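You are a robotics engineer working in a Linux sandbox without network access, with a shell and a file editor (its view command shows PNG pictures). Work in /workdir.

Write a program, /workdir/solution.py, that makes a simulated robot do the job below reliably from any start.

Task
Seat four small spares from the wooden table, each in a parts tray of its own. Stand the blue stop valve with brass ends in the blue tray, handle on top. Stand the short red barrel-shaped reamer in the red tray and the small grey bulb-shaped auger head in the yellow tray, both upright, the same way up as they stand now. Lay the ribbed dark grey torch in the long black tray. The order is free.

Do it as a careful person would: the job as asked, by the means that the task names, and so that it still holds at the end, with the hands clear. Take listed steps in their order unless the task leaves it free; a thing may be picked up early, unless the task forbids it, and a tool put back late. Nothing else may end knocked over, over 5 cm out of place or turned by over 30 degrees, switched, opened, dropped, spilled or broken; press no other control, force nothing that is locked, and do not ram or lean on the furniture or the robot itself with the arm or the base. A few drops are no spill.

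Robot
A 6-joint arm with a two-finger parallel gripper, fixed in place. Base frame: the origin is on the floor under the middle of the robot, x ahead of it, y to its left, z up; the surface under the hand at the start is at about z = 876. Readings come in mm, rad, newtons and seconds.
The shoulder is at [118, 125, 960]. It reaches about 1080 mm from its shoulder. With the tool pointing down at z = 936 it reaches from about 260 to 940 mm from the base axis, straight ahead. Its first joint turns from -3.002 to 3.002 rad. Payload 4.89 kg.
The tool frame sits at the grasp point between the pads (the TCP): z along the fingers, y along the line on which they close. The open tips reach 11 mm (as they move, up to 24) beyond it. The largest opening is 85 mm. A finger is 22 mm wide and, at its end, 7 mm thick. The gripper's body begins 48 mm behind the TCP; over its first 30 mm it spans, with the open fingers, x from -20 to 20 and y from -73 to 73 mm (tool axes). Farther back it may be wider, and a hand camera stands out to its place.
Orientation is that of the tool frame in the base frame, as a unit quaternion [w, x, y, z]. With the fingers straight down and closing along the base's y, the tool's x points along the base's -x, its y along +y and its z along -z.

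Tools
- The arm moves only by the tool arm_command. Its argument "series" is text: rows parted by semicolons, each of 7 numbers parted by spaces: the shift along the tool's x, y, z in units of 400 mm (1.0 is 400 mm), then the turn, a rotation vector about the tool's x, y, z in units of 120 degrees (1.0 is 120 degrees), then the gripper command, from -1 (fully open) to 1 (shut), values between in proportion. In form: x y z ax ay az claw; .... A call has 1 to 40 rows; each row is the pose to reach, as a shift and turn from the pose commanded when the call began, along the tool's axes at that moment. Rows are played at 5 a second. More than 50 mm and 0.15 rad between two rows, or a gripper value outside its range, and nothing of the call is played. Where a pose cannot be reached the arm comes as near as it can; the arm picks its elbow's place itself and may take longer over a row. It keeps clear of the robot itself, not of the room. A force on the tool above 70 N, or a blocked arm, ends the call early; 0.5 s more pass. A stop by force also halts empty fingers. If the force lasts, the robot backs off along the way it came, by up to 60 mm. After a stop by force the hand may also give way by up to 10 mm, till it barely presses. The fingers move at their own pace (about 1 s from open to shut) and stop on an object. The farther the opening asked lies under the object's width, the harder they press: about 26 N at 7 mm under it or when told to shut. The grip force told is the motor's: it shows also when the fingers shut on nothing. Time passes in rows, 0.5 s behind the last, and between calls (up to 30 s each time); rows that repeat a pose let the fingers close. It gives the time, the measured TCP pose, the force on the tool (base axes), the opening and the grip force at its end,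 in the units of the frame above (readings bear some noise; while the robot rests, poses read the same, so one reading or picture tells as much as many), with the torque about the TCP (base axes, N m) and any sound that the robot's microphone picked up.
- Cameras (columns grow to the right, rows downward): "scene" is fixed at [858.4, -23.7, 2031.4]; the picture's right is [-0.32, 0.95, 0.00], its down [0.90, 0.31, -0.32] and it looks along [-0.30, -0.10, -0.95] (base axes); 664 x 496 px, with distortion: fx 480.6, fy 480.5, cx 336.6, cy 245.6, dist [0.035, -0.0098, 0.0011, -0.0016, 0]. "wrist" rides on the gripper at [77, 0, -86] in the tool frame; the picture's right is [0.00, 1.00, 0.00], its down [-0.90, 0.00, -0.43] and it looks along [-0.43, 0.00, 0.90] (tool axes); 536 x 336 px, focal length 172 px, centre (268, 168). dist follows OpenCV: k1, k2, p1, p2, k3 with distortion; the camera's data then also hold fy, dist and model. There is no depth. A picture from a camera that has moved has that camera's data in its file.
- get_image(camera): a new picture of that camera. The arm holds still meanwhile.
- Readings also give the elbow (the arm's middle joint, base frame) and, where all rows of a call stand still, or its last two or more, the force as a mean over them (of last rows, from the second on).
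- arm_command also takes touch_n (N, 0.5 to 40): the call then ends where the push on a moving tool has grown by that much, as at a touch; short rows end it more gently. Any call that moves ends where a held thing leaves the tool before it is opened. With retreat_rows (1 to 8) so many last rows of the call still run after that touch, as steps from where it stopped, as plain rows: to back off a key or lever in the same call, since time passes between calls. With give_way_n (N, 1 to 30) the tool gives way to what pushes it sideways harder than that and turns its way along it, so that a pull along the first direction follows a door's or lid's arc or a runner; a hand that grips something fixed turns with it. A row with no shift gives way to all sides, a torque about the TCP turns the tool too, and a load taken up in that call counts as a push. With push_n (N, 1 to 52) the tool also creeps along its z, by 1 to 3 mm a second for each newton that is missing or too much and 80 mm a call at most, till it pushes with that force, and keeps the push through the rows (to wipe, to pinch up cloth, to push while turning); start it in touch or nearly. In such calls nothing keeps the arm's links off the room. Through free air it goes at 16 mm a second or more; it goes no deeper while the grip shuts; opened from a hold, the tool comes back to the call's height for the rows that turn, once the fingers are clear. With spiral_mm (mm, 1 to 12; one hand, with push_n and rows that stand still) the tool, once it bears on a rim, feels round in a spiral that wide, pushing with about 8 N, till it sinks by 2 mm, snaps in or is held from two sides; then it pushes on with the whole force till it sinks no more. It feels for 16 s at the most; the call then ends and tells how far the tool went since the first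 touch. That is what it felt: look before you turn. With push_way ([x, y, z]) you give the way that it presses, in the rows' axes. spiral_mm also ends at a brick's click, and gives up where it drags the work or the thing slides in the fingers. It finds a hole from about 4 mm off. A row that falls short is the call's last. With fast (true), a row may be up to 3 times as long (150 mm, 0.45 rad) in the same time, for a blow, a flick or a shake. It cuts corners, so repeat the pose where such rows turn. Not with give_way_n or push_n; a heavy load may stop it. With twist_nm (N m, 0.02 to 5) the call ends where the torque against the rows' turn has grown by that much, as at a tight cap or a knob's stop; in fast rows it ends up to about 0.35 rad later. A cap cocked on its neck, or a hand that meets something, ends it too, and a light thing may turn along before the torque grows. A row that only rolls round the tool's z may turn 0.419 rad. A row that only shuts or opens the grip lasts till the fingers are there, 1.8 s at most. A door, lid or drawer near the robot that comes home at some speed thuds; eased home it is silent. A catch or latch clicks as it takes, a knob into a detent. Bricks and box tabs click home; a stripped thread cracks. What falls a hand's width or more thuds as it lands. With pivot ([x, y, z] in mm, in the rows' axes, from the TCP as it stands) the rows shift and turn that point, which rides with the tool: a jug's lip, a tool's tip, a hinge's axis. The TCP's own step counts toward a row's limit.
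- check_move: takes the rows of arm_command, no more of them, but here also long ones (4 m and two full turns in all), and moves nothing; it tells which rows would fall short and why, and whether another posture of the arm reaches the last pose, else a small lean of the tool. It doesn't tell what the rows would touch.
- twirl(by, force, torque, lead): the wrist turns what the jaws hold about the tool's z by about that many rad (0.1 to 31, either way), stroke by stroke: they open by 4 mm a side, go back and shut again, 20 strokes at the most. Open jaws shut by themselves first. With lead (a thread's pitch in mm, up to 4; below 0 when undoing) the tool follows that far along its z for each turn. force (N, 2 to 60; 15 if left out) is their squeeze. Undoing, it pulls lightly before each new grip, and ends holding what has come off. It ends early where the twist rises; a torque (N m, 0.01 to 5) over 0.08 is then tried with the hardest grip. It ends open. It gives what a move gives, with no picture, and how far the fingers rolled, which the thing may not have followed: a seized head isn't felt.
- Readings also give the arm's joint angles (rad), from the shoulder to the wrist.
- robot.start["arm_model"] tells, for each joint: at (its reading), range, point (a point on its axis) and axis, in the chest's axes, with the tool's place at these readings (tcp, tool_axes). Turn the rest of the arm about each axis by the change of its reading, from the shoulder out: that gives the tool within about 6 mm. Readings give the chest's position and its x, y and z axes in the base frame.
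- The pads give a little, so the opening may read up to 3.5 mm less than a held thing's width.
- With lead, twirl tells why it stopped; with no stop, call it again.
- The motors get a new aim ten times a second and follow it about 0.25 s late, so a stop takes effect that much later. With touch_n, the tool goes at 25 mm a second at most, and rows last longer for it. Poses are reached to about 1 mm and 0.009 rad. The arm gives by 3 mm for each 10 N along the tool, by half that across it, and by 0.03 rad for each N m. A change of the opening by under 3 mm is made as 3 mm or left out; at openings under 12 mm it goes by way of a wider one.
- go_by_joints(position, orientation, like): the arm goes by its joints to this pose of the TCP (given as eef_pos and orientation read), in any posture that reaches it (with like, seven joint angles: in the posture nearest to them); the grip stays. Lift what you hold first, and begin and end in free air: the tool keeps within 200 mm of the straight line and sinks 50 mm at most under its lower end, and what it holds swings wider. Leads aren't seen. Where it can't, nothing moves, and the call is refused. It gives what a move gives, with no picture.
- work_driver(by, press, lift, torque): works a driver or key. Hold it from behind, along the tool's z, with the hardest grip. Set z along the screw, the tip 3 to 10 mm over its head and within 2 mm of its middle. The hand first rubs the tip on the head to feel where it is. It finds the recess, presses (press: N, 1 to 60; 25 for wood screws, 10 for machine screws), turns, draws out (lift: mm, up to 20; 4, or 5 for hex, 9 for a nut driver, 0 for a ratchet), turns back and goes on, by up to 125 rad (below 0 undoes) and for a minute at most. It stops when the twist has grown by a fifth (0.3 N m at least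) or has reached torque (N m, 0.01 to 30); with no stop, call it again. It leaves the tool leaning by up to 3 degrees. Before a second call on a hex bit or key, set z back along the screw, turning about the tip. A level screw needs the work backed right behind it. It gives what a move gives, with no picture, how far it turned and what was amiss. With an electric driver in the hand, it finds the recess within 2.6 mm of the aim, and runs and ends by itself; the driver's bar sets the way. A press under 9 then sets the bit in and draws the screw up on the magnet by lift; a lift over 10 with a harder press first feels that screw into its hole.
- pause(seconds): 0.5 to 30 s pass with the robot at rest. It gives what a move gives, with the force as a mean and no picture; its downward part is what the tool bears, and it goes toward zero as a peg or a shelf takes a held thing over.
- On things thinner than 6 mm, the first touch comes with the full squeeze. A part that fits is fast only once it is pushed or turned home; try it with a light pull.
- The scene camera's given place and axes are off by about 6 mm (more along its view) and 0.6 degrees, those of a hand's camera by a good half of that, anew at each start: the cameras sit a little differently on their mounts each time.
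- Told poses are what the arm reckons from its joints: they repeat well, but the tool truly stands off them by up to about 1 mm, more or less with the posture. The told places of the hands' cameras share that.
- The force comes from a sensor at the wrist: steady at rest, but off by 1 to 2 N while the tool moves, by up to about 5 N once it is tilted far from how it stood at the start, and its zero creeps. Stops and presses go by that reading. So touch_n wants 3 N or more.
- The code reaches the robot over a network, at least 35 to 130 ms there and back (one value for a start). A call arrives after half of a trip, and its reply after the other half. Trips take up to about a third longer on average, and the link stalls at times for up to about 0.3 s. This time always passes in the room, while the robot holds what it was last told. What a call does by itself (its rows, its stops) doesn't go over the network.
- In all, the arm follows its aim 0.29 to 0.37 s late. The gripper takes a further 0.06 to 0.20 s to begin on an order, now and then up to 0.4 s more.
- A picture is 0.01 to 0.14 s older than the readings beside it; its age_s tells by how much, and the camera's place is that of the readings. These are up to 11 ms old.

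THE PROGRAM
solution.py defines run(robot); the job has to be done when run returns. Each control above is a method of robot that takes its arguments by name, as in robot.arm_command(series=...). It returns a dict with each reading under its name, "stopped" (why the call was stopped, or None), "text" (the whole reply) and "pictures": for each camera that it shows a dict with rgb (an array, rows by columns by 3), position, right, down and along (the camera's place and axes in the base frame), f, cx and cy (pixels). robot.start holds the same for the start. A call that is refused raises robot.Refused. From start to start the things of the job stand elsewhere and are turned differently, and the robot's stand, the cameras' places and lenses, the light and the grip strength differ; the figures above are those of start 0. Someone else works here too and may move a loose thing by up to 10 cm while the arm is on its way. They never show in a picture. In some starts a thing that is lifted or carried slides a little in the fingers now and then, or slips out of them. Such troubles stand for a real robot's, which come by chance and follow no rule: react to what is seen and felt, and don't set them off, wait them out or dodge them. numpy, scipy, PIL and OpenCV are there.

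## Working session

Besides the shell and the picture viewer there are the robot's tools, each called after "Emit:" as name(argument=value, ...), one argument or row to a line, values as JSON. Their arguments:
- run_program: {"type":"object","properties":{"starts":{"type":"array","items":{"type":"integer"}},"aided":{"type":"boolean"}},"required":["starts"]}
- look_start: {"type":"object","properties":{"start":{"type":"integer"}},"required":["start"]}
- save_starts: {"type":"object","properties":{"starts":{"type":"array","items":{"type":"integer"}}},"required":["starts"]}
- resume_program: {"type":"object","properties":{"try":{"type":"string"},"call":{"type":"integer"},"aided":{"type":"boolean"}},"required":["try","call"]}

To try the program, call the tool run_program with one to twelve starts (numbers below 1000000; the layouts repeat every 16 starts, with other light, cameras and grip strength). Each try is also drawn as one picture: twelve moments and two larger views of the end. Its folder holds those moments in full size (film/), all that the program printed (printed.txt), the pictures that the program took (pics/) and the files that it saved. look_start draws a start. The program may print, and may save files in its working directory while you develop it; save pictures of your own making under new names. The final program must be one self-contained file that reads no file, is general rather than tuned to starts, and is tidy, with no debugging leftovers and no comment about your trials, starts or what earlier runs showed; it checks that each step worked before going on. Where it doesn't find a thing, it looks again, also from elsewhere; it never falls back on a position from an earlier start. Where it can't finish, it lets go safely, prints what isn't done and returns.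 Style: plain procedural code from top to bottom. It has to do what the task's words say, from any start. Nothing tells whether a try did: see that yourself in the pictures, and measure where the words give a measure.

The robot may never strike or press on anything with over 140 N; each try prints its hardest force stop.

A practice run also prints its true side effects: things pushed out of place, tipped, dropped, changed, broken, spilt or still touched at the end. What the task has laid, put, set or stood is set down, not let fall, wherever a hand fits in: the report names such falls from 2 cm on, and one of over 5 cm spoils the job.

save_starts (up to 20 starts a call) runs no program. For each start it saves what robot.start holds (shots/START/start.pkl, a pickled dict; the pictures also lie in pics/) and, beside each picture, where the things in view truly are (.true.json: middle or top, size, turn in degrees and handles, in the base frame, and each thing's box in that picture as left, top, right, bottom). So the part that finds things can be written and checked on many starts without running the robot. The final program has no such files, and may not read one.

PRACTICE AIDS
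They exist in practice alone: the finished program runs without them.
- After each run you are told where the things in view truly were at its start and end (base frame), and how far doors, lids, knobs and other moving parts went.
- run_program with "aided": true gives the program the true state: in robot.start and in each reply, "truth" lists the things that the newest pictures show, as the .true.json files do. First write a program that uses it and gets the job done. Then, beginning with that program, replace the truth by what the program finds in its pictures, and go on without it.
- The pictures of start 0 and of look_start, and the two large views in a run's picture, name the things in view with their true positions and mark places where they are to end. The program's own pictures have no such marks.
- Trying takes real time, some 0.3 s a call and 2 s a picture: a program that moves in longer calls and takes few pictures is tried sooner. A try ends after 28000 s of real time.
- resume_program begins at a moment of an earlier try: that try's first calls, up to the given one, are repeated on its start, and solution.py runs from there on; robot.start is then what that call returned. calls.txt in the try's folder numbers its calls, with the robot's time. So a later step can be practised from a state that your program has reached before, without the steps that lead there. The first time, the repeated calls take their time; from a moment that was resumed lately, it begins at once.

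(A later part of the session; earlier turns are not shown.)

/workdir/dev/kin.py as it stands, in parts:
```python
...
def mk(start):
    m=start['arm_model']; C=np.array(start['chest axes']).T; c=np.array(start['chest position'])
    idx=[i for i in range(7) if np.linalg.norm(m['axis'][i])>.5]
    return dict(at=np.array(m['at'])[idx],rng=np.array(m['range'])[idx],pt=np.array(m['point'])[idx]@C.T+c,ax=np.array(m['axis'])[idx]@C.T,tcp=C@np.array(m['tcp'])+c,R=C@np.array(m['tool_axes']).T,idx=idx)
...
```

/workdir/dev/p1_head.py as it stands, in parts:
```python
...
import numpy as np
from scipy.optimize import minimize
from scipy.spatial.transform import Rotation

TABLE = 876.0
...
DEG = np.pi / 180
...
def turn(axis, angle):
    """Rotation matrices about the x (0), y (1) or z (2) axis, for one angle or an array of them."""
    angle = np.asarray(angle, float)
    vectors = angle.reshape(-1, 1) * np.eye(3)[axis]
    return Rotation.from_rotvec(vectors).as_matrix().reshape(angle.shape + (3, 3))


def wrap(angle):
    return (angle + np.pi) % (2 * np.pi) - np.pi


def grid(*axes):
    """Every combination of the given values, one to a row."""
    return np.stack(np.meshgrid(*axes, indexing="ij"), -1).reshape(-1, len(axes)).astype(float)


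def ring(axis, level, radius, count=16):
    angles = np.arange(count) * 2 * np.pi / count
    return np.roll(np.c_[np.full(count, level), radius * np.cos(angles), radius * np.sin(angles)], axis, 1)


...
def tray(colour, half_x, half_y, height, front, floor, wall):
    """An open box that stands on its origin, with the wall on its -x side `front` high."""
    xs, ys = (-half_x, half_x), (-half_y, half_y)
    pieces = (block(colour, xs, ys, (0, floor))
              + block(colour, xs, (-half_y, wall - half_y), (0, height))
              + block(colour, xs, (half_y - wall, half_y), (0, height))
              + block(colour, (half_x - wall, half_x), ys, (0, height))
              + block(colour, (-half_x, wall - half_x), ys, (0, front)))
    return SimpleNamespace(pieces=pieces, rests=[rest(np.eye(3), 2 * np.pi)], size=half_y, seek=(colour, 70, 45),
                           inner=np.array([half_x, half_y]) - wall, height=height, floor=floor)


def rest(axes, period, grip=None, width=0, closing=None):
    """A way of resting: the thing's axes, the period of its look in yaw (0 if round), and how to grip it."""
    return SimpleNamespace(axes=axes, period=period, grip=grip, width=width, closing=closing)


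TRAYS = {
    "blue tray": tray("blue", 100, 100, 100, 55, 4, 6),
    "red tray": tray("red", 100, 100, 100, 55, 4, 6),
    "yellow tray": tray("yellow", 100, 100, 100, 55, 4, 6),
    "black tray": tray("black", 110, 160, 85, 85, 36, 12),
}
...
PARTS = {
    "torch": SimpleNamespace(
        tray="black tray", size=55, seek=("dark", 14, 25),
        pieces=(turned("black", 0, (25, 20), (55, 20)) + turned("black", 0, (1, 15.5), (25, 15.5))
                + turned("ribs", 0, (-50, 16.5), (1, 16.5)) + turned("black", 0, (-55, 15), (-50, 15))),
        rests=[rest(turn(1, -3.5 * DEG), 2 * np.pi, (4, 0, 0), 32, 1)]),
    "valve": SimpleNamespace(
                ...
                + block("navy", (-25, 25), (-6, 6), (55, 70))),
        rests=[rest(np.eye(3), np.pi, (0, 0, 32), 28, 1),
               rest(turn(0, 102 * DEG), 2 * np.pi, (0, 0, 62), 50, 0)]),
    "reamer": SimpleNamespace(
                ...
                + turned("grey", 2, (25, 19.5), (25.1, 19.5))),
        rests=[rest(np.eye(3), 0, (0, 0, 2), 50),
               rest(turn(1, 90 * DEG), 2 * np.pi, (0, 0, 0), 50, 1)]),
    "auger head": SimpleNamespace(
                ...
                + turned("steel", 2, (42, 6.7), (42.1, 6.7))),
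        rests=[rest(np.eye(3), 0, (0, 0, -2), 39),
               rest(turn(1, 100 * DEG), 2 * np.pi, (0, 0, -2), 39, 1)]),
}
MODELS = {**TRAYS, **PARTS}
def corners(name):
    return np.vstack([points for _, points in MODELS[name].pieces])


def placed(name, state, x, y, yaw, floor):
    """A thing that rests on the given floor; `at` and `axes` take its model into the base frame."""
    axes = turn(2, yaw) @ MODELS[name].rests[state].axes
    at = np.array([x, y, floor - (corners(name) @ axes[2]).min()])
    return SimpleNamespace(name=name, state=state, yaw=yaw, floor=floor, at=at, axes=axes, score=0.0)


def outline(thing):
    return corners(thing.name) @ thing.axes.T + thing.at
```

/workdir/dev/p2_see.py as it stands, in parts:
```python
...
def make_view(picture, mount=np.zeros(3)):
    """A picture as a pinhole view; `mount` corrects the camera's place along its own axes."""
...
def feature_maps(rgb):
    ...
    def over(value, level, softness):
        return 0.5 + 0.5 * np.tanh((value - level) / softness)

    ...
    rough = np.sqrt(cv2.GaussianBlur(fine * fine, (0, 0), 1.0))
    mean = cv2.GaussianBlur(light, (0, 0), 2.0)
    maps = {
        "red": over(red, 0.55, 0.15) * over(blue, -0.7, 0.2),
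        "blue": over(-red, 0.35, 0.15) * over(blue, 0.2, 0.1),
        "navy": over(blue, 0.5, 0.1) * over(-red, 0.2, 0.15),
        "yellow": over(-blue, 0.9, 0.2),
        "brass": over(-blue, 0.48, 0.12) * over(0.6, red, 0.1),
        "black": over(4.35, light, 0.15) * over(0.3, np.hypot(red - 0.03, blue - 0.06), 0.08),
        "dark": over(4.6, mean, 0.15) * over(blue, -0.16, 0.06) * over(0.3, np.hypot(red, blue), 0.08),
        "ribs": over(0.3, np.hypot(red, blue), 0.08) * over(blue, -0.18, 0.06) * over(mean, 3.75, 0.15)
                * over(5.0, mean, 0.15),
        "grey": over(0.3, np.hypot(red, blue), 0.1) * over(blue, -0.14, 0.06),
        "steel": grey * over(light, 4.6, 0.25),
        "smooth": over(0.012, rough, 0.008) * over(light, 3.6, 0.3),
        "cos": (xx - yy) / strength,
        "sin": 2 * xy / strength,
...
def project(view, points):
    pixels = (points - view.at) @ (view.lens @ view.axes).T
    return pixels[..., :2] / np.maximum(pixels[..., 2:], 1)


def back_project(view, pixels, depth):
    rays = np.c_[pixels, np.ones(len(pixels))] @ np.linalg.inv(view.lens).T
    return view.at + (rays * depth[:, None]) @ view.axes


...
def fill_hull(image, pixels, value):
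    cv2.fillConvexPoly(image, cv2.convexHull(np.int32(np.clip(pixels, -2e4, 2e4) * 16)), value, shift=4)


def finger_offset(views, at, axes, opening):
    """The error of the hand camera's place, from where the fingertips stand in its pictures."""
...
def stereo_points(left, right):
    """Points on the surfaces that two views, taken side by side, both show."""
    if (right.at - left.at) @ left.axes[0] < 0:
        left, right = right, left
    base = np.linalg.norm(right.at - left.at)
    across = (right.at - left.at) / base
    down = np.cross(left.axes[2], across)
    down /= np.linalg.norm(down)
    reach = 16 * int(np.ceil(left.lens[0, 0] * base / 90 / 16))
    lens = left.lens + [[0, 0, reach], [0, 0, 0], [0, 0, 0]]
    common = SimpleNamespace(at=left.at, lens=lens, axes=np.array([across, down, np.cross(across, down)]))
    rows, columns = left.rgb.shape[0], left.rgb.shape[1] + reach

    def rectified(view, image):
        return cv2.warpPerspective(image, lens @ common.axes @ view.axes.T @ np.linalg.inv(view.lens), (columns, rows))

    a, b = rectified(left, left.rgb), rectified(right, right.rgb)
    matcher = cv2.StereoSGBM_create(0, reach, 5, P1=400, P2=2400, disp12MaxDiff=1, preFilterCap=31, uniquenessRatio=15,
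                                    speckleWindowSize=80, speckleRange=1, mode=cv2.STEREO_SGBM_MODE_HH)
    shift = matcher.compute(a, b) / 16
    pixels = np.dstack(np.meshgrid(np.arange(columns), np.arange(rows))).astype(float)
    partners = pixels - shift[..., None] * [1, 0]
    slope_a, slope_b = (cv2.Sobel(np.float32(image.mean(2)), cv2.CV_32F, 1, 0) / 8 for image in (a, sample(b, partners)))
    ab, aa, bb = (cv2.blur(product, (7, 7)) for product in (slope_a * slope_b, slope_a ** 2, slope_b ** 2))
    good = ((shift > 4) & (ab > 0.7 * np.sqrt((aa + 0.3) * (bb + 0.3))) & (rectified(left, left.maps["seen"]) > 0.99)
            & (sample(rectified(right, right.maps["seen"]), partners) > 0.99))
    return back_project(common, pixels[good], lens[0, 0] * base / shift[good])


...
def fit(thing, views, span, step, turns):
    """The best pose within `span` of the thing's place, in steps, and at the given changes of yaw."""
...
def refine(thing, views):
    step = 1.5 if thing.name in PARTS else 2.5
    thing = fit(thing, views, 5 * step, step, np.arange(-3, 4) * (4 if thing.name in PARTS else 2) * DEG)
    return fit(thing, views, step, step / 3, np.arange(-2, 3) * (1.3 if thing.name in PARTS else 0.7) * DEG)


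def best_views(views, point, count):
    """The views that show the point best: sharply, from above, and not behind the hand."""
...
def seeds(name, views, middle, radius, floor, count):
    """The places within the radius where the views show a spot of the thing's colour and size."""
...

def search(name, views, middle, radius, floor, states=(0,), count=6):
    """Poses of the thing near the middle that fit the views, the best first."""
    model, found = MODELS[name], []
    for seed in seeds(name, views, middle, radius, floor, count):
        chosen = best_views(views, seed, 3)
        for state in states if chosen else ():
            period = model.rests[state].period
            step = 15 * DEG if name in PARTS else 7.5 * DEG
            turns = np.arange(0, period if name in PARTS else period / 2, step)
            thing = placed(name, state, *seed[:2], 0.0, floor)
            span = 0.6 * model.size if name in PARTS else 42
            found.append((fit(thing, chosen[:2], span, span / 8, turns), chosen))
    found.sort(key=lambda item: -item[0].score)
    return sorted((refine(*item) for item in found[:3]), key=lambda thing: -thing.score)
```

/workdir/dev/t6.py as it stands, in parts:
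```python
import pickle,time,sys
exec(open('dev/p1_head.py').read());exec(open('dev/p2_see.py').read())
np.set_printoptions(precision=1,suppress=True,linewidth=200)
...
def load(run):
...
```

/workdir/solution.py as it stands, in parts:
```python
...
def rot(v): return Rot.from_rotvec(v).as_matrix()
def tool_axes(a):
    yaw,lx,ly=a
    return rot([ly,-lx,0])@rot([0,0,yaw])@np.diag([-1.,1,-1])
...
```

```bash
cd /workdir; python3 - <<'E'
s=open('dev/p1_head.py').read()
s=s.replace('''from scipy.optimize import minimize
''','''from scipy.optimize import minimize
from scipy.spatial import cKDTree
''')
s=s.replace('''def rest(axes, period, grip=None, width=0, closing=None):
    """A way of resting: the thing's axes, the period of its look in yaw (0 if round), and how to grip it."""
    return SimpleNamespace(axes=axes, period=period, grip=grip, width=width, closing=closing)
''','''def rest(axes, period, grip=None, width=0, tips=(), closing=None):
    """A way of resting: the thing's axes and the period of its look in yaw (0 if it is round).

    A part is gripped at the point `grip`, where it is `width` wide along its own axis `closing`
    (None for any level line), with the fingertips at one of the heights `tips` over the floor.
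    """
    return SimpleNamespace(axes=axes, period=period, grip=grip, width=width, tips=tips, closing=closing)
''')
s=s.replace('(4, 0, 0), 32, 1)','(4, 0, 0), 32, (4, 8), 1)').replace('(0, 0, 32), 28, 1)','(0, 0, 32), 28, (39,), 1)').replace('(0, 0, 62), 50, 0)','(0, 0, 62), 50, (2.5,), 0)')
s=s.replace('(0, 0, 2), 50)','(0, 0, 2), 50, (7, 15, 24))').replace('(0, 0, 0), 50, 1)','(0, 0, 0), 50, (4, 10), 1)').replace('(0, 0, -2), 39)','(0, 0, -2), 39, (5, 10))').replace('(0, 0, -2), 39, 1)','(0, 0, -2), 39, (3, 7), 1)')
s=s.replace('seek=(colour, 70, 45)','seek=(colour, 0.6 * half_y, 45)')
open('dev/p1_head.py','w').write(s)
s=open('dev/p2_see.py').read()
s=s.replace('over(4.35, light, 0.15)','over(4.45, light, 0.15)')
s=s.replace('''    return back_project(common, pixels[good], lens[0, 0] * base / shift[good])
''','''    depth = lens[0, 0] * base / shift[good]
    points = back_project(common, pixels[good], depth)
    spacing = cKDTree(points).query(points, k=[13])[0][:, 0]
    return points[(spacing < 3.5 * depth / lens[0, 0]) & (np.linalg.norm(points - left.at, axis=1) < 620)]
''')
s=s[:s.index('def search(')]+'''def holder(things, point):
    """The tray that the point lies in or over, if any."""
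    for name in TRAYS:
        if name in things and (abs((point - things[name].at) @ things[name].axes)[:2] < TRAYS[name].inner + 3).all():
            return name
    return None


def floor_at(things, point):
    name = holder(things, point)
    return TABLE + (TRAYS[name].floor if name else 0)


def search(name, views, things, middle, radius, count, states=(0,)):
    """Poses of the thing near the middle that fit the views, the best first."""
    model, found = MODELS[name], []
    floors = things if name in PARTS else {}
    span = 0.6 * model.size
    for seed in seeds(name, views, middle, radius, floor_at(floors, middle), count):
        chosen = best_views(views, seed, 2)
        for state in states if chosen else ():
            turns = np.arange(0, model.rests[state].period, 15 * DEG)
            thing = placed(name, state, *seed[:2], 0.0, floor_at(floors, seed))
            found.append((fit(thing, chosen, span, span / 9, turns), chosen))
    found.sort(key=lambda item: -item[0].score)
    return sorted((refine(*item) for item in found[:3]), key=lambda thing: -thing.score)


'''
s=s.replace('''    step = 1.5 if thing.name in PARTS else 2.5
    thing = fit(thing, views, 5 * step, step, np.arange(-3, 4) * (4 if thing.name in PARTS else 2) * DEG)
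    return fit(thing, views, step, step / 3, np.arange(-2, 3) * (1.3 if thing.name in PARTS else 0.7) * DEG)
''','''    step, swing = (1.5, 4 * DEG) if thing.name in PARTS else (2.5, 2.5 * DEG)
    thing = fit(thing, views, 6 * step, step, np.arange(-3, 4) * swing)
    return fit(thing, views, step, step / 3, np.arange(-2, 3) * swing / 3)
''')
open('dev/p2_see.py','w').write(s)
E
cat > dev/p3_plan.py <<'E'
# ---------------------------------------------------------------- the arm and the hand

CAMERA = np.array([77.0, 0.0, -86.0])
FULL_OPENING = 85.0
GRIP_MARGIN = 20.0


def tool_axes(pose):
    """A pose is (x, y, z, yaw, pitch, roll). Pitch leans the fingers towards the yaw; roll tips the closing line."""
    pose = np.asarray(pose)
    return turn(2, pose[..., 3]) @ turn(0, pose[..., 5]) @ turn(1, -pose[..., 4]) @ np.diag([-1.0, 1.0, -1.0])


def attitude(axes):
    """Yaw, pitch and roll of the given tool axes."""
    yaw = np.arctan2(-axes[..., 0, 1], axes[..., 1, 1])
    return np.stack([yaw, np.arctan2(-axes[..., 2, 0], -axes[..., 2, 2]), np.arcsin(np.clip(axes[..., 2, 1], -1, 1))], -1)


def carried(poses, points):
    """Points given in the tool's axes, in the base frame at each pose."""
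    return points @ np.swapaxes(tool_axes(poses), -1, -2) + poses[..., None, :3]


def arm_sizes(start):
    """The link lengths of the arm, from its model."""
    model = start["arm_model"]
    points, axes = np.array(model["point"]), np.array(model["axis"])
    tcp, along = np.array(model["tcp"]), np.array(model["tool_axes"])[:, 2]
    hand = (tcp - points[5]) @ along
    wrist = tcp - hand * along

    def across(a, b):
        return np.linalg.norm(np.cross(b - a, axes[1]))

    return SimpleNamespace(shoulder=points[0] + start["chest position"], hand=hand, side=(wrist - points[0]) @ axes[1],
                           upper=across(points[1], points[3]), fore=across(points[3], points[4]),
                           link=across(points[4], wrist), roll_limit=model["range"][6][1] - 0.12)


def posture(arm, poses):
    """For each pose: whether the arm reaches it with ease, and the middles of its wrist joints."""
    axes = tool_axes(poses)
    wrist = poses[:, :3] - arm.hand * axes[..., 2] - arm.shoulder
    radius = np.maximum(np.hypot(wrist[:, 0], wrist[:, 1]), arm.side + 1)
    swing = np.arctan2(wrist[:, 1], wrist[:, 0]) - np.arcsin(arm.side / radius)
    normal = np.c_[-np.sin(swing), np.cos(swing), 0 * swing]
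    link = np.cross(axes[..., 2], normal)
    link /= np.linalg.norm(link, axis=1, keepdims=True) + 1e-9
    second = wrist - arm.link * link
    first = second - arm.side * normal
    elbow = np.arccos(np.clip(((first ** 2).sum(1) - arm.upper ** 2 - arm.fore ** 2) / (2 * arm.upper * arm.fore), -1, 1))
    roll = np.arctan2((np.cross(-link, axes[..., 0]) * axes[..., 2]).sum(1), -(link * axes[..., 0]).sum(1))
    roll = swing - poses[:, 3] + wrap(roll - swing + poses[:, 3])
    easy = ((elbow > 0.42) & (elbow < 2.6) & (abs(roll) < arm.roll_limit) & (radius > 270)
            & (abs((axes[..., 2] * normal).sum(1)) < 0.9))
    return easy, np.stack([wrist, second, first], 1) + arm.shoulder


def tip_reach(opening):
    """How far the fingertips stand beyond the TCP at this opening."""
    return np.sqrt(57.2 ** 2 - (opening / 2 - 5.4) ** 2) - 32.5


def hand_blocks(opening):
    """The fingers, their links and the palm as boxes in the tool's axes."""
    half, tip = opening / 2, tip_reach(opening)
    finger = [((-11, 11), (half, half + 8), (tip - 14, tip)),
              ((-11, 11), (half, half + 17), (tip - 40, tip - 16)),
              ((-18, 18), (half, half + 31), (tip - 62, tip - 44)),
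              ((-20, 20), (0, max(half + 31, 66)), (-90, -50))]
    return finger + [(x, (-y[1], -y[0]), z) for x, y, z in finger]


def hand_points(opening):
    """Points on the outside of the hand, its camera and the last link, in the tool's axes."""
    points = []
    for spans in hand_blocks(opening) + [((42, 95), (-24, 24), (-112, -72))]:
        box = grid(*(np.linspace(low, high, int((high - low) / 12) + 2) for low, high in spans))
        points.append(box[(box[:, 2] == spans[2][1]) | np.isin(box[:, 0], spans[0]) & (box[:, 2] == spans[2][0])])
    return np.vstack(points + [ring(2, level, 43 if level > -140 else 48, 20) for level in range(-72, -260, -24)])


# ---------------------------------------------------------------- the height map

MAP_CORNER = np.array([50.0, -1150.0])
MAP_SHAPE = (430, 650)
CELL = 3.0
BARE = -1000.0
MARGINS = np.array([0.0, 3, 6, 9, 12, 18, 24])
JOINT_RADIUS = 63


def cells(points):
    index = np.clip(np.rint((points[..., :2] - MAP_CORNER) / CELL), 0, np.array(MAP_SHAPE) - 1).astype(int)
    return index[..., 0], index[..., 1]


def widened(image, radius):
    side = 2 * int(round(radius / CELL)) + 1
    return cv2.dilate(image, cv2.getStructuringElement(cv2.MORPH_ELLIPSE, (side, side)))


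def relief(thing):
    """The thing's own height map."""
    image = np.full(MAP_SHAPE, BARE, np.float32)
    pieces = [points @ thing.axes.T + thing.at for _, points in MODELS[thing.name].pieces]
    for points in sorted(pieces, key=lambda piece: piece[:, 2].max()):
        fill_hull(image, ((points[:, :2] - MAP_CORNER) / CELL)[:, ::-1], float(points[:, 2].max()))
    return image


def map_points(world, points):
    """Enter new surface points; they replace what was known there, but for tall things, which may overhang."""
    seen = np.full(MAP_SHAPE, BARE, np.float32)
    np.maximum.at(seen, cells(points), np.float32(points[:, 2]))
    seen = np.where(seen > BARE, seen, cv2.erode(cv2.dilate(seen, np.ones((3, 3))), np.ones((3, 3))))
    keep = (seen == BARE) | (world.heights > np.maximum(seen, TABLE + 115))
    world.heights = np.where(keep, world.heights, seen)


def forget(world, thing):
    """Take the thing's own surface out of the height map."""
    top = outline(thing)[:, 2].max()
    world.heights[(widened(relief(thing), 12) > BARE) & (world.heights < top + 15)] = BARE


def obstacles(world, without=None):
    """Heights of all that stands on the table, widened by each of the margins and by a joint's radius."""
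    for thing in world.things.values():
        forget(world, thing)
    heights = np.where(world.heights > TABLE + 9, world.heights, np.float32(BARE))
    for thing in world.things.values():
        if thing.name != without:
            own = relief(thing)
            if thing.name in TRAYS:
                own[own < TABLE + TRAYS[thing.name].floor + 1] = BARE
                own[own > BARE] = TABLE + TRAYS[thing.name].height
            heights = np.maximum(heights, own)
    return np.stack([widened(heights, radius) for radius in (*MARGINS, JOINT_RADIUS)], -1)


def room(world, maps, poses, points, floor=TABLE):
    """The free space round the tool's points at each pose, up to 24; negative in a clash or out of reach."""
    easy, joints = posture(world.arm, poses)
    result = np.full(len(poses), -1000.0)
    for chunk in np.array_split(np.flatnonzero(easy), 1 + easy.sum() // 300) if easy.any() else ():
        where = carried(poses[chunk], points)
        gaps = np.maximum(MARGINS, where[..., 2:] - maps[cells(where)][..., :-1]).min(-1)
        over_floor = np.where(points[:, 2] > -30, 24, where[..., 2] - floor).min(1)
        under = np.maximum(maps[cells(joints[chunk])][..., -1], TABLE)
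        over_joints = (joints[chunk, :, 2] - JOINT_RADIUS - under).min(1)
        result[chunk] = np.minimum(gaps.min(1) - 0.3 * (gaps <= 0).sum(1), np.minimum(over_floor, over_joints))
    return result


# ---------------------------------------------------------------- planning

def bearing(point):
    return np.arctan2(point[1], point[0])


def raised(poses, height):
    return poses + np.multiply.outer(height, [0, 0, 1, 0, 0, 0])


def plan_look(world, point, distance, lowest):
    """A pose from which the hand's camera sees the point from above, clear of the fingers."""
    options = grid(bearing(point) + np.arange(-180, 151, 15) * DEG, np.array([-34, -26, -18, -10, 0, 12]) * DEG, [0], (1, 1.15, 1.3))
    poses = np.c_[np.zeros((len(options), 3)), options[:, :3]]
    axes = tool_axes(poses)
    rays = axes @ [-np.sin(10 * DEG), 0, np.cos(10 * DEG)]
    poses[:, :3] = point - rays * distance * options[:, 3:] - axes @ CAMERA
    maps, hand = obstacles(world), hand_points(FULL_OPENING)
    space = np.min([room(world, maps, sidestep(poses, side), hand) for side in (-32, 32)], axis=0)
    cost = (2 * (24 - space) + 40 * np.arccos(np.clip(-rays[:, 2], -1, 1)) + 60 * options[:, 3]
            + 2 * abs(poses[:, 3] - world.pose[3]) + np.maximum(lowest - poses[:, 2], 0))
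    return poses[cost.argmin()] if space[cost.argmin()] > 10 else None


def sidestep(poses, distance):
    return poses + np.concatenate([tool_axes(poses)[..., 1] * distance, 0 * poses[..., :3]], -1)


def righted_pitch(part, poses):
    """The tool's pitch once the part, gripped at these poses, is turned the way it has to end."""
    level = poses * [1, 1, 1, 1, 1, 0]
    return attitude(PARTS[part.name].rests[0].axes @ part.axes.T @ tool_axes(level))[..., 1]


def plan_grip(world, maps, part, right):
    """The best grip on the part, or None; with `right`, one by which it can be turned the way it has to end."""
    how = PARTS[part.name].rests[part.state]
    middle = part.at + part.axes @ how.grip
    yaws, rolls = bearing(middle) + np.arange(-180, 180, 10) * DEG, [0]
    if how.closing is not None:
        line = part.axes[:, how.closing]
        yaws = np.arctan2(-line[0], line[1]) + np.arange(-2, 3) * np.pi
        rolls = np.arange(-18, 19, 6) * DEG if part.state == 0 else [0]
    pitches = np.arange(-70, 56, 5) if right and part.state else np.arange(-35, 26, 5)
    yaw, pitch, roll, tip = grid(yaws, pitches * DEG, rolls, how.tips).T
    poses = np.c_[np.tile(middle, (len(yaw), 1)), yaw, pitch, roll]
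    headroom = middle[2] - part.floor - tip - 11 * abs(np.sin(pitch)) - (how.width / 2 + 12) * abs(np.sin(roll))
    depth = np.clip(headroom / np.cos(pitch), 8 if part.state else -4, 24)
    poses[:, :3] += tool_axes(poses)[..., 2] * (depth - tip_reach(how.width))[:, None]
    poses[:, 2] += np.maximum(depth * np.cos(pitch) - headroom, 0)
    lift = outline(part)[:, 2].max() - part.floor - tip + 14
    space = room(world, maps, poses, hand_points(how.width + GRIP_MARGIN), part.floor)
    space[~posture(world.arm, raised(poses, lift))[0]] = -1000
    cost = (crowding(space) + 0.25 * (tip - how.tips[0]) + np.where(pitch > 0, 14, 9) * abs(pitch) + 40 * abs(roll)
            + 0.7 * abs(yaw - world.pose[3]))
    if right and part.state:
        after = righted_pitch(part, poses)
        space[(after < -52 * DEG) | (after > 46 * DEG)] = -1000
        cost = crowding(space) + 0.25 * (tip - how.tips[0]) + 15 * abs(after) + 10 * abs(pitch)
    k = cost.argmin()
    return SimpleNamespace(pose=poses[k], lift=lift[k], space=space[k], cost=cost[k]) if space[k] > 0 else None


def crowding(space):
    return np.maximum(18 - space, 0) ** 2 / 10


def plan_set_down(world, maps, held, spots, state, floor, tray_name=None):
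    """The best pose for setting the held part down in the given rest, near one of the spots (x, y, cost), or None."""
    name = held.name
    axes = PARTS[name].rests[state].axes @ held.axes.T
    _, pitch, roll = attitude(axes)
    index, yaw = grid(range(len(spots)), bearing(spots[0]) + np.arange(-180, 180, 10) * DEG).T
    spots = spots[index.astype(int)]
    level = placed(name, state, 0, 0, 0, floor).at[2]
    poses = np.c_[spots[:, :2], np.tile([level], len(yaw)), yaw, np.tile([pitch, roll], (len(yaw), 1))]
    poses[:, :3] -= tool_axes(poses) @ held.at
    lift = max(outline(placed(name, state, 0, 0, 0, floor))[:, 2].max() - floor, TRAYS[tray_name].height if tray_name else 40)
    lift += 25 - (floor - TABLE)
    space = room(world, maps, poses, np.vstack([hand_points(held.width + GRIP_MARGIN), load_points(held)]), floor)
    space[~posture(world.arm, raised(poses, lift))[0]] = -1000
    cost = crowding(space) + spots[:, 2] + 0.7 * abs(yaw - world.pose[3])
    k = cost.argmin()
    return SimpleNamespace(pose=poses[k], lift=lift, space=space[k], state=state, floor=floor) if space[k] > 3 else None


def load_points(held):
    return corners(held.name)[::2] @ held.axes.T + held.at


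def tray_spots(tray_thing):
    offsets = grid(np.arange(-45, 46, 9), np.arange(-45, 46, 9), [0])
    return np.c_[(offsets @ tray_thing.axes.T + tray_thing.at)[:, :2], 0.12 * np.linalg.norm(offsets, axis=1)]


def path_rows(corners_of_path, step):
    """Poses along straight legs, easing in and out of each leg."""
    rows = []
    for a, b in zip(corners_of_path, corners_of_path[1:]):
        length = max(np.linalg.norm(b[:3] - a[:3]) / step, abs(b[3:] - a[3:]).sum() / 0.14)
        if length > 0.01:
            share = np.linspace(0, 1, int(1.3 * length) + 3)[1:, None]
            rows.extend(a + (b - a) * (0.4 * share + 0.6 * share ** 2 * (3 - 2 * share)))
    return np.array(rows or corners_of_path[-1:])


def plan_path(world, goal, lowest=0):
    """The corners of a clear way to the goal: straight if it can be, else higher up and nearer to the base."""
    maps, start = obstacles(world), world.pose
    points = hand_points(max(world.opening, world.reply["width"]))
    if world.held:
        points = np.vstack([points, load_points(world.held)])
    best, best_cost = [start, goal], np.inf
    for height, radius in itertools.product((0, 1010, 1040, 1070, 1110, 1160, 1220), (2000, 900, 820, 740, 660)):
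        inner = []
        for end in (start, goal):
            via = end.copy()
            via[:2] *= min(1, radius / np.hypot(*end[:2]))
            via[2] = max(via[2], height)
            inner.append(via)
        path = [start, *inner, goal]
        rows = path_rows(path, 15)
        nearness = np.min([np.linalg.norm((rows - end) * [1, 1, 1, 100, 100, 100], axis=1) for end in (start, goal)], axis=0)
        lack = np.minimum(3 + nearness / 3, 24) - room(world, maps, rows, points)
        cost = 60 * max(lack[nearness > 8].max(initial=0), 0) + np.linalg.norm(np.diff(path, axis=0)[:, :3], axis=1).sum()
        if cost < best_cost:
            best, best_cost = path, cost
    return best


E
cat > dev/p4_act.py <<'E'
# ---------------------------------------------------------------- moving and looking

class Setback(Exception):
    """A step did not work; the part has to be looked for afresh."""


def take_reading(world, reply):
    w, x, y, z = reply["orientation"]
    world.reply = reply
    world.axes = Rotation.from_quat([x, y, z, w]).as_matrix()
    world.pose = np.r_[reply["eef_pos"], attitude(world.axes)]
    near = reply["joint angles"][0] - reply["joint angles"][6]
    world.pose[3] = near + wrap(world.pose[3] - near)


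def play(world, rows, **options):
    """Play poses as rows; returns why the arm stopped early, or None."""
    claw = 1 - 2 * world.opening / FULL_OPENING
    rows = np.vstack([rows, rows[-1]])
    for chunk in np.array_split(rows, 1 + (len(rows) - 1) // 40):
        shifts = (chunk[:, :3] - world.pose[:3]) @ world.axes / 400
        turns = Rotation.from_matrix(world.axes.T @ tool_axes(chunk)).as_rotvec() / (120 * DEG)
        series = "; ".join(" ".join(f"{value:.5f}" for value in (*row, claw)) for row in np.c_[shifts, turns])
        take_reading(world, world.robot.arm_command(series=series, **options))
        if world.reply["stopped"]:
            return world.reply["stopped"]
    return None


def set_opening(world, opening):
    world.opening = opening
    play(world, world.pose[None])


def move(world, path, step=40):
    """Follow a path through free air; the hand has to arrive, and with what it holds."""
    stopped = play(world, path_rows(path, step))
    if world.held and abs(world.reply["width"] - world.held.width) > 12:
        world.lost = world.held.name
        world.held = None
        raise Setback("it slipped out of the fingers")
    if stopped or np.linalg.norm(world.pose[:3] - path[-1][:3]) > 12:
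        raise Setback(f"the arm did not arrive ({stopped})")


def travel(world, goal):
    move(world, plan_path(world, goal), 30 if world.held else 40)


def feel_down(world, goal, step, force):
    """Go straight to the goal in even steps; returns whether a touch ended the way."""
    share = np.linspace(0, 1, int(np.linalg.norm(goal[:3] - world.pose[:3]) / step) + 2)[1:, None]
    return bool(play(world, world.pose + (goal - world.pose) * share, touch_n=force))


def hand_view(world):
    """A picture from the hand's camera, with the hand itself blanked out."""
    view = make_view(world.robot.get_image(camera="wrist")["pictures"]["wrist"], world.mount)
    clear = np.ones(view.rgb.shape[:2], np.float32)
    for spans in hand_blocks(world.reply["width"]) + [((-38, 38), (-42, 42), (-80, -62))]:
        fill_hull(clear, project(view, carried(world.pose, grid(*spans))), 0.0)
    clear = cv2.erode(clear, np.ones((7, 7)))
    view.maps = {key: image * clear for key, image in view.maps.items()}
    return view


def scene_view(world):
    return make_view(world.robot.get_image(camera="scene")["pictures"]["scene"])


def look(world, point, distance=240, lowest=0):
    """Two views of the point, side by side, which also go into the height map; none if it is out of reach."""
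    pose = plan_look(world, point, distance, lowest)
    if pose is None:
        return []
    world.opening = FULL_OPENING
    half = min(0.09 * distance, 30)
    first, second = sorted((sidestep(pose, side) for side in (-half, half)), key=lambda p: np.linalg.norm(p - world.pose))
    travel(world, first)
    views = [hand_view(world)]
    move(world, [world.pose, second])
    views.append(hand_view(world))
    map_points(world, stereo_points(*views))
    return views


def polar(radius, degrees):
    return np.array([radius * np.cos(degrees * DEG), radius * np.sin(degrees * DEG), TABLE])


def survey(world):
    """Look over the work space from high up, set the hand's camera right, and note where things seem to be."""
    stations = [(470, 12), (470, -20), (500, -52), (830, -42), (830, -15), (830, 12)]
    if bearing(world.pose) < -0.3:
        stations = stations[2::-1] + stations[:2:-1]
    pairs = [pair for pair in (look(world, polar(*station), 390, 1170) for station in stations) if pair]
    world.mount = finger_offset(sum(pairs, [])[::-1], world.pose[:3], world.axes, world.reply["width"])
    for view in sum(pairs, []):
        view.at = view.at + world.mount @ view.axes
    return pairs


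def is_on_table(world, thing):
    """Whether the height map allows the thing here: within reach, on the table, and not sunk in something tall."""
    if not 280 < np.hypot(*thing.at[:2]) < 1120:
        return False
    here = world.heights[cells(thing.at + grid(range(-12, 13, 3), range(-12, 13, 3), [0]))]
    around = world.heights[cells(thing.at + grid(range(-180, 181, 9), range(-180, 181, 9), [0]))]
    return (here > outline(thing)[:, 2].max() + 20).mean() < 0.3 and (abs(around - TABLE) < 7).mean() > 0.03


def leads(world, name, groups, states=(0,)):
    """The likely places of the thing in the groups of views, the best first."""
    found = []
    for views in groups:
        camera = views[0].at
        middle, radius = (camera, 330) if camera[2] < TABLE + 600 else (polar(650, -12), 700)
        found += search(name, views, world.things, np.r_[middle[:2], TABLE], radius, 5 if name in PARTS else 2, states)
    distinct = []
    for thing in sorted(found, key=lambda thing: -thing.score):
        if is_on_table(world, thing) and all(np.linalg.norm(thing.at - other.at) > 40 for other in distinct):
            distinct.append(thing)
    return distinct


# ---------------------------------------------------------------- the steps

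SURE = 0.45


def find_trays(world, groups):
    for name in TRAYS:
        found = leads(world, name, groups)
        if found and found[0].score > SURE:
            world.things[name] = found[0]


def update_trays(world, views):
    """Follow the trays that these views show well."""
    for name in TRAYS:
        old = world.things.get(name)
        if old and np.linalg.norm((old.at - views[0].at)[:2]) < 200:
            new = refine(old, views)
            if new.score < 0.6:
                new = max([new] + search(name, views, {}, old.at, 160, 2), key=lambda thing: thing.score)
            if new.score > 0.6:
                world.things[name] = new


def inspect(world, name, point):
    """Look closely at a place; returns the part if it is there or nearby."""
    views = look(world, np.r_[point[:2], floor_at(world.things, point) + 20])
    if not views:
        return None
    update_trays(world, views)
    found = search(name, views, world.things, point, 190, 5, range(len(PARTS[name].rests)))
    return found[0] if found and found[0].score > SURE else None


def locate(world, name):
    """Find the part by a close look: where it was last, else at the best leads."""
    places = [thing.at for thing in world.leads[name]]
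    for point in places[:4]:
        part = inspect(world, name, point)
        if part and np.linalg.norm((part.at - point)[:2]) > 50:
            part = inspect(world, name, part.at)
        if part:
            world.things[name] = part
            world.leads[name] = [part]
            return part
    raise Setback("it was not found")


def pick_up(world, part):
    name = part.name
    how = PARTS[name].rests[part.state]
    grip = plan_grip(world, obstacles(world, name), part, True)
    if not grip:
        raise Setback("there is no room for the fingers")
    world.opening = how.width + GRIP_MARGIN
    travel(world, raised(grip.pose, grip.lift))
    seen = refine(part, [hand_view(world)])
    if seen.score < 0.6 * part.score:
        raise Setback("it has been moved")
    shift = np.r_[seen.at - part.at, wrap(seen.yaw - part.yaw), 0, 0]
    part = world.things[name] = seen
    goal = grip.pose + shift
    if np.linalg.norm(shift[:3]) > 2:
        move(world, [world.pose, raised(goal, grip.lift)])
    touched = feel_down(world, goal, 5, 6)
    if touched and world.pose[2] - goal[2] > 3:
        move(world, [world.pose, raised(goal, grip.lift)])
        raise Setback("the hand touched something on its way down")
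    hand_view(world)
    set_opening(world, 0)
    if abs(world.reply["width"] - how.width) > 6:
        set_opening(world, how.width + GRIP_MARGIN)
        move(world, [world.pose, raised(goal, grip.lift)])
        raise Setback("the fingers did not close on it")
    level = tool_axes(world.pose * [1, 1, 1, 1, 1, 0])
    middle = part.at + part.axes @ how.grip
    at = (middle - world.pose[:3]) @ world.axes - level.T @ part.axes @ how.grip
    world.held = SimpleNamespace(name=name, at=at * [1, 0, 1], axes=level.T @ part.axes, width=world.reply["width"], state=part.state)
    forget(world, world.things.pop(name))
    move(world, [world.pose, raised(goal, grip.lift)], 15)
    hand_view(world)


def set_down(world, plan):
    held = world.held
    move(world, [world.pose, raised(plan.pose, 24)], 15)
    feel_down(world, raised(plan.pose, -8), 2, 4)
    hand_view(world)
    world.held = None
    set_opening(world, held.width + GRIP_MARGIN)
    at = world.pose[:3] + world.axes @ held.at
    world.leads[held.name] = [placed(held.name, plan.state, *at[:2], 0, plan.floor)]
    move(world, [world.pose, raised(plan.pose, plan.lift)], 15)


def deliver(world):
    held = world.held
    tray_name = PARTS[held.name].tray
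    for _ in range(3):
        box = world.things[tray_name]
        plan = plan_set_down(world, obstacles(world), held, tray_spots(box), 0, TABLE + TRAYS[tray_name].floor, tray_name)
        travel(world, raised(plan.pose, plan.lift))
        update_trays(world, [hand_view(world)])
        if np.linalg.norm(world.things[tray_name].at - box.at) < 5:
            break
    set_down(world, plan)


def seat(world, name):
    for _ in range(3):
        try:
            part = locate(world, name)
            if part.state == 0 and holder(world.things, part.at) == PARTS[name].tray:
                return True
            pick_up(world, part)
            deliver(world)
        except Setback as trouble:
            print(f"{name}: {trouble}")
            if world.lost:
                world.lost = None
                scene_view(world)
                world.leads[name] = [SimpleNamespace(at=world.pose[:3].copy())]
                move(world, [world.pose, raised(world.pose, 40)])
    return False


def run(robot):
    world = SimpleNamespace(robot=robot, arm=arm_sizes(robot.start), mount=np.zeros(3), opening=FULL_OPENING, held=None,
                            heights=np.full(MAP_SHAPE, BARE, np.float32), things={}, leads={}, lost=None)
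    take_reading(world, robot.start)
    groups = survey(world) + [[scene_view(world)]]
    find_trays(world, groups)
    for name in PARTS:
        world.leads[name] = leads(world, name, groups)
    for name in PARTS:
        if world.leads[name]:
            world.things[name] = world.leads[name][0]
    for name in PARTS:
        print(name, seat(world, name))
E
cat > dev/wrap.py <<'E'


# ---- dev wrapper
import pickle as _pk, sys as _sys, time as _tm
_TN={'torch':'inspection torch','valve':'blue stop valve','reamer':'hand reamer','auger head':'auger head','blue tray':'25 mm weld cap bin','red tray':'25 mm weld bend bin','yellow tray':'15 mm brass cap bin','black tray':'black accessory tray'}
_L=open('log.txt','w');_D=[];_T={};_W=[None];_N=[0]
np.set_printoptions(precision=1,suppress=True,linewidth=250)
def _log(*a): print(*a,file=_L,flush=True)
_print=print
def print(*a,**k):
    _print(*a,**k)
    if 'file' not in k:_print('PRINT',*a,file=_L,flush=True)
def _fmt(x):
    if isinstance(x,list): return '['+' | '.join(_fmt(y) for y in x[:4])+']'
    if isinstance(x,SimpleNamespace):
        if hasattr(x,'score'):
            t=_T.get(_TN[x.name]);e=(x.at[:2]-t.get('centre',t.get('top'))[:2]) if t else ''
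            return f'{x.name} s{x.state} {x.score:.2f} at {x.at} yaw {np.degrees(x.yaw):.0f} err {e}'
        if hasattr(x,'pose') and hasattr(x,'space'): return f'pose {x.pose[:3]} {np.degrees(x.pose[3:])} space {x.space:.1f} lift {x.lift:.0f}'
        if hasattr(x,'at') and hasattr(x,'axes') and hasattr(x,'width'): return f'held {x.name} {x.at} {np.degrees(attitude(x.axes.T))}'
        return '.'
    return str(x)
def _trace(n):
    if n not in globals(): return
    f=globals()[n]
    def g(*a,**k):
        r=f(*a,**k);_log('  >',n,*[x for x in a if isinstance(x,str)],_fmt(r));return r
    globals()[n]=g
for _n in('leads','search_','inspect','plan_grip','plan_set_down','finger_offset','plan_look_','recheck','check_hold'):_trace(_n)
_search=search
def search(*a,**k):
    r=_search(*a,**k)
    if _sys._getframe(1).f_code.co_name!='leads':_log('  > search',_fmt(r))
    return r
_refine=refine
def refine(*a,**k):
    r=_refine(*a,**k)
    if _sys._getframe(1).f_code.co_name not in('search','<genexpr>'):_log('  > refine',_fmt(r))
    return r
_tr=take_reading
def take_reading(w,r): _W[0]=w;_tr(w,r)
def _who():
    f=_sys._getframe(2);o=[]
    while f and f.f_code.co_name!='run':
        if f.f_code.co_name not in('g','play','<genexpr>','<listcomp>'):o.append(f.f_code.co_name)
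        f=f.f_back
    return '<'.join(o[:4])
class _R:
    def __init__(s,r): s.r=r;s.start=r.start;s.Refused=r.Refused
    def __getattr__(s,n):
        def g(**k):
            r=getattr(s.r,n)(**k);_N[0]+=1
            for t in r.get('truth') or []:
                if 'centre' in t or t['name'] not in _T or 'top' in _T[t['name']]:_T[t['name']]=t
            if n=='get_image':
                w=_W[0];p=dict(r['pictures'][k['camera']]);who=_who()
                _D.append(dict(n=_N[0],who=who,cam=k['camera'],pic=p,truth=r.get('truth'),pose=w.pose.copy(),axes=w.axes.copy(),width=w.reply['width'],mount=w.mount.copy(),held=w.held and dict(vars(w.held)),things={a:dict(vars(b)) for a,b in w.things.items()}))
                tr=[f"{a}:{t['centre']} y{t['yaw']:.0f} t{t['tilt']}" for t in r.get('truth') or [] for a in PARTS if _TN[a]==t['name'] and np.hypot(*(np.array(t['centre'][:2])-w.pose[:2]))<(250 if k['camera']=='wrist' else 9e9)]
                _log(_N[0],'IMG',k['camera'],who,*tr)
            elif 'eef_pos' in r:
                _log(_N[0],n[:3],_who(),f"t{r['time']}",r['eef_pos'],'w',r['width'],'F',r['ft_force'],'q',r['joint angles'][3],r['joint angles'][6],r['stopped'] or '',*[l for l in r['text'].split('\n') if not l.startswith(('time','eef','orient','ft_','torque:','width','grip_f','joint','elbow','chest'))])
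            return r
        return g
_run=run
def run(robot):
    for t in robot.start.get('truth') or []:_T[t['name']]=t
    try:_run(_R(robot))
    finally:
        for d in _D:d['pic']['rgb']=cv2.imencode('.png',d['pic']['rgb'])[1]
        _pk.dump(dict(D=_D,heights=_W[0].heights,start={k:v for k,v in robot.start.items() if k!='pictures'}),open('data.pkl','wb'))
        _log('cpu',_tm.process_time())
E
cat > build.sh <<'E'
#!/bin/bash
cd /workdir; cat dev/p1_head.py dev/p2_see.py dev/p3_plan.py dev/p4_act.py > dev/final.py
if [ "$1" = final ]; then cp dev/final.py solution.py; else cat dev/final.py dev/wrap.py $1 > solution.py; fi
python3 -m py_compile solution.py && wc -l solution.py
E
chmod +x build.sh; ./build.sh; cat > dev/t7.py <<'E'
import pickle
exec(open('dev/final.py').read())
st=pickle.load(open('shots/3/start.pkl','rb'));a=arm_sizes(st);print(a)
import sys;sys.path.insert(0,'dev');import kin
M=kin.mk(st)
for p in ([900,0,905,0,0,0],[900,100,950,2.5,-.4,.1],[600,-100,905,-1.5,.8,0]):
    p=np.array(p,float);q,e=kin.ik(M,p[:3],tool_axes(p),M['at']+[0,0,0,0,0,-p[3]]);print(q.round(2),e,kin.fk(M,q)[2][3:5].round(),posture(a,p[None]),attitude(tool_axes(p)))
print(len(hand_points(60)),tip_reach(85),tip_reach(0))
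E
python3 dev/t7.py
```

```text
1007 solution.py
namespace(shoulder=array([6.000e+01, 2.000e-01, 9.599e+02]), hand=np.float64(242.20009), side=np.float64(133.69023183743917), upper=np.float64(424.9590112300321), fore=np.float64(392.0005607660159), link=np.float64(99.32897909758475), roll_limit=2.93433)
[-0.16  0.94  0.8   1.74  1.57 -0.16] 0.020785432361714498 [[ 781. -109. 1147.]
 [ 801.   16. 1147.]] (array([ True]), array([[[ 900.        ,    0.        , 1147.20009   ],
        [ 801.94087442,   15.83205483, 1147.20009   ],
        [ 780.63197644, -116.14903835, 1147.20009   ]]])) [-0. -0.  0.]
[ 0.05  0.82  1.02  2.09  1.9  -2.51] 0.04183652491921263 [[ 748.   42. 1146.]
 [ 741.  169. 1146.]] (array([ True]), array([[[ 837.76695098,  174.28841608, 1171.96657956],
        [ 741.82611126,  169.32716417, 1146.72797181],
        [ 748.73021877,   35.81532429, 1146.72797181]]])) [ 2.5 -0.4  0.1]
[-0.12  0.39  2.04  2.62  2.35  1.3 ] 0.001761913963286886 [[ 475.  -42. 1055.]
 [ 490.   85. 1055.]] (array([ True]), array([[[ 587.70985616,   73.30847946, 1073.74242771],
        [ 490.80388853,   84.59948803, 1055.08786731],
        [ 475.33162758,  -48.19240641, 1055.08786731]]])) [-1.5  0.8  0. ]
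412 11.036536380378266 24.444534417273097
```

Emit:
run_program(
  starts=[0],
  aided=true,
)

```text
start 0: the program ran to its end; ended at 305 s after 164 calls; force stops 0; side effects: hand lamp was dropped, not set down; inspection torch was let fall 7 cm into its place; picture: runs/006_start0/film.png
truly, at the start (base frame, mm): blue stop valve middle [915.0, -100.0, 908.0], turned -90.0 degrees; 25 mm weld cap bin top [420.0, -130.0, 880.0], turned -90.0 degrees; hand reamer middle [894.0, 3.0, 901.0], turned -25.0 degrees; 25 mm weld bend bin top [420.0, 110.0, 880.0], turned -90.0 degrees; auger head middle [641.0, -216.0, 910.0], turned 165.0 degrees; 15 mm brass cap bin top [670.0, -370.0, 880.0], turned -90.0 degrees; inspection torch middle [713.0, -588.0, 895.0], turned -130.0 degrees; black accessory tray top [430.0, -450.0, 912.0], turned -90.0 degrees; twenty-five mm weld cap bin middle [420.0, -130.0, 926.0], turned -90.0 degrees; twenty-five mm weld bend bin middle [420.0, 110.0, 926.0], turned -90.0 degrees; leaflet middle [645.0, 155.0, 876.0], its own corners [[569.0, 32.0, 876.0], [729.0, 38.0, 876.0], [721.0, 278.0, 876.0], [561.0, 272.0, 876.0]], 100% lying open; strap wrench middle [795.0, -121.0, 890.0], turned -94.0 degrees
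truly, at the end (base frame, mm): blue stop valve middle [414.0, -133.0, 912.0], turned -94.0 degrees; 25 mm weld cap bin top [420.0, -130.0, 880.0], turned -90.0 degrees; hand reamer middle [408.0, 115.0, 905.0], turned 10.0 degrees; 25 mm weld bend bin top [420.0, 110.0, 880.0], turned -90.0 degrees; auger head middle [646.0, -385.0, 914.0], turned 156.0 degrees; 15 mm brass cap bin top [670.0, -370.0, 880.0], turned -90.0 degrees; inspection torch middle [665.0, -519.0, 895.0], turned -144.0 degrees; fifteen mm brass cap bin middle [670.0, -370.0, 926.0], turned -90.0 degrees; strap wrench middle [795.0, -121.0, 890.0], turned -94.0 degrees; black accessory tray middle [430.0, -450.0, 918.0], turned -90.0 degrees; hand tube bender middle [910.0, -297.0, 890.0], turned -102.0 degrees; stop valve knob middle [414.0, -133.0, 958.0], turned to 1.3 degrees (shut 0.0, open 90.0); twenty-five mm weld cap bin middle [420.0, -130.0, 926.0], turned -90.0 degrees; hand tube bender arm middle [956.0, -322.0, 893.0], turned to 0.0 degrees (shut 0.0, open 170.0); drain gun trigger middle [813.0, -635.0, 976.0], slid to -0.0 (shut 0.0, open 5.0); drain gun drum middle [904.0, -577.0, 981.0], turned to -0.0 degrees (shut 0.0, open 360.0)
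truly, parts that move: pipe wrench hook jaw slides from -18 (shut) to 20 (open) mm: 0 at the start, 0 to 0 on the way, 0 at the end; drain gun trigger slides from 0 (shut) to 5 (open) mm: -0 at the start, -0 to -0 on the way, -0 at the end; drain gun drum turns from 0 (shut) to 360 (open) degrees: -0 at the start, -0 to -0 on the way, -0 at the end; battery tester test key slides from 0 (shut) to 5 (open) mm: -0 at the start, -0 to -0 on the way, -0 at the end; stop valve knob turns from 0 (shut) to 90 (open) degrees: 0 at the start, 0 to 1.3 on the way, 1.3 at the end; hand tube bender arm turns from 0 (shut) to 170 (open) degrees: 0 at the start, 0 to 0 on the way, 0 at the end; black listening case right latch turns from 0 (shut) to 170 (open) degrees: 170 at the start, 170 to 170 on the way, 170 at the end; aluminium pipe wrench hook jaw slides from -24 (shut) to 28 (open) mm: 0 at the start, 0 to 0 on the way, 0 at the end
torch: it slipped out of the fingers
torch: it slipped out of the fingers
torch: it slipped out of the fingers
torch False
valve: it slipped out of the fingers
valve: the hand touched something on its way down
valve False
reamer: it slipped out of the fingers
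reamer: it was not found
reamer: it was not found
reamer False
auger head True
```

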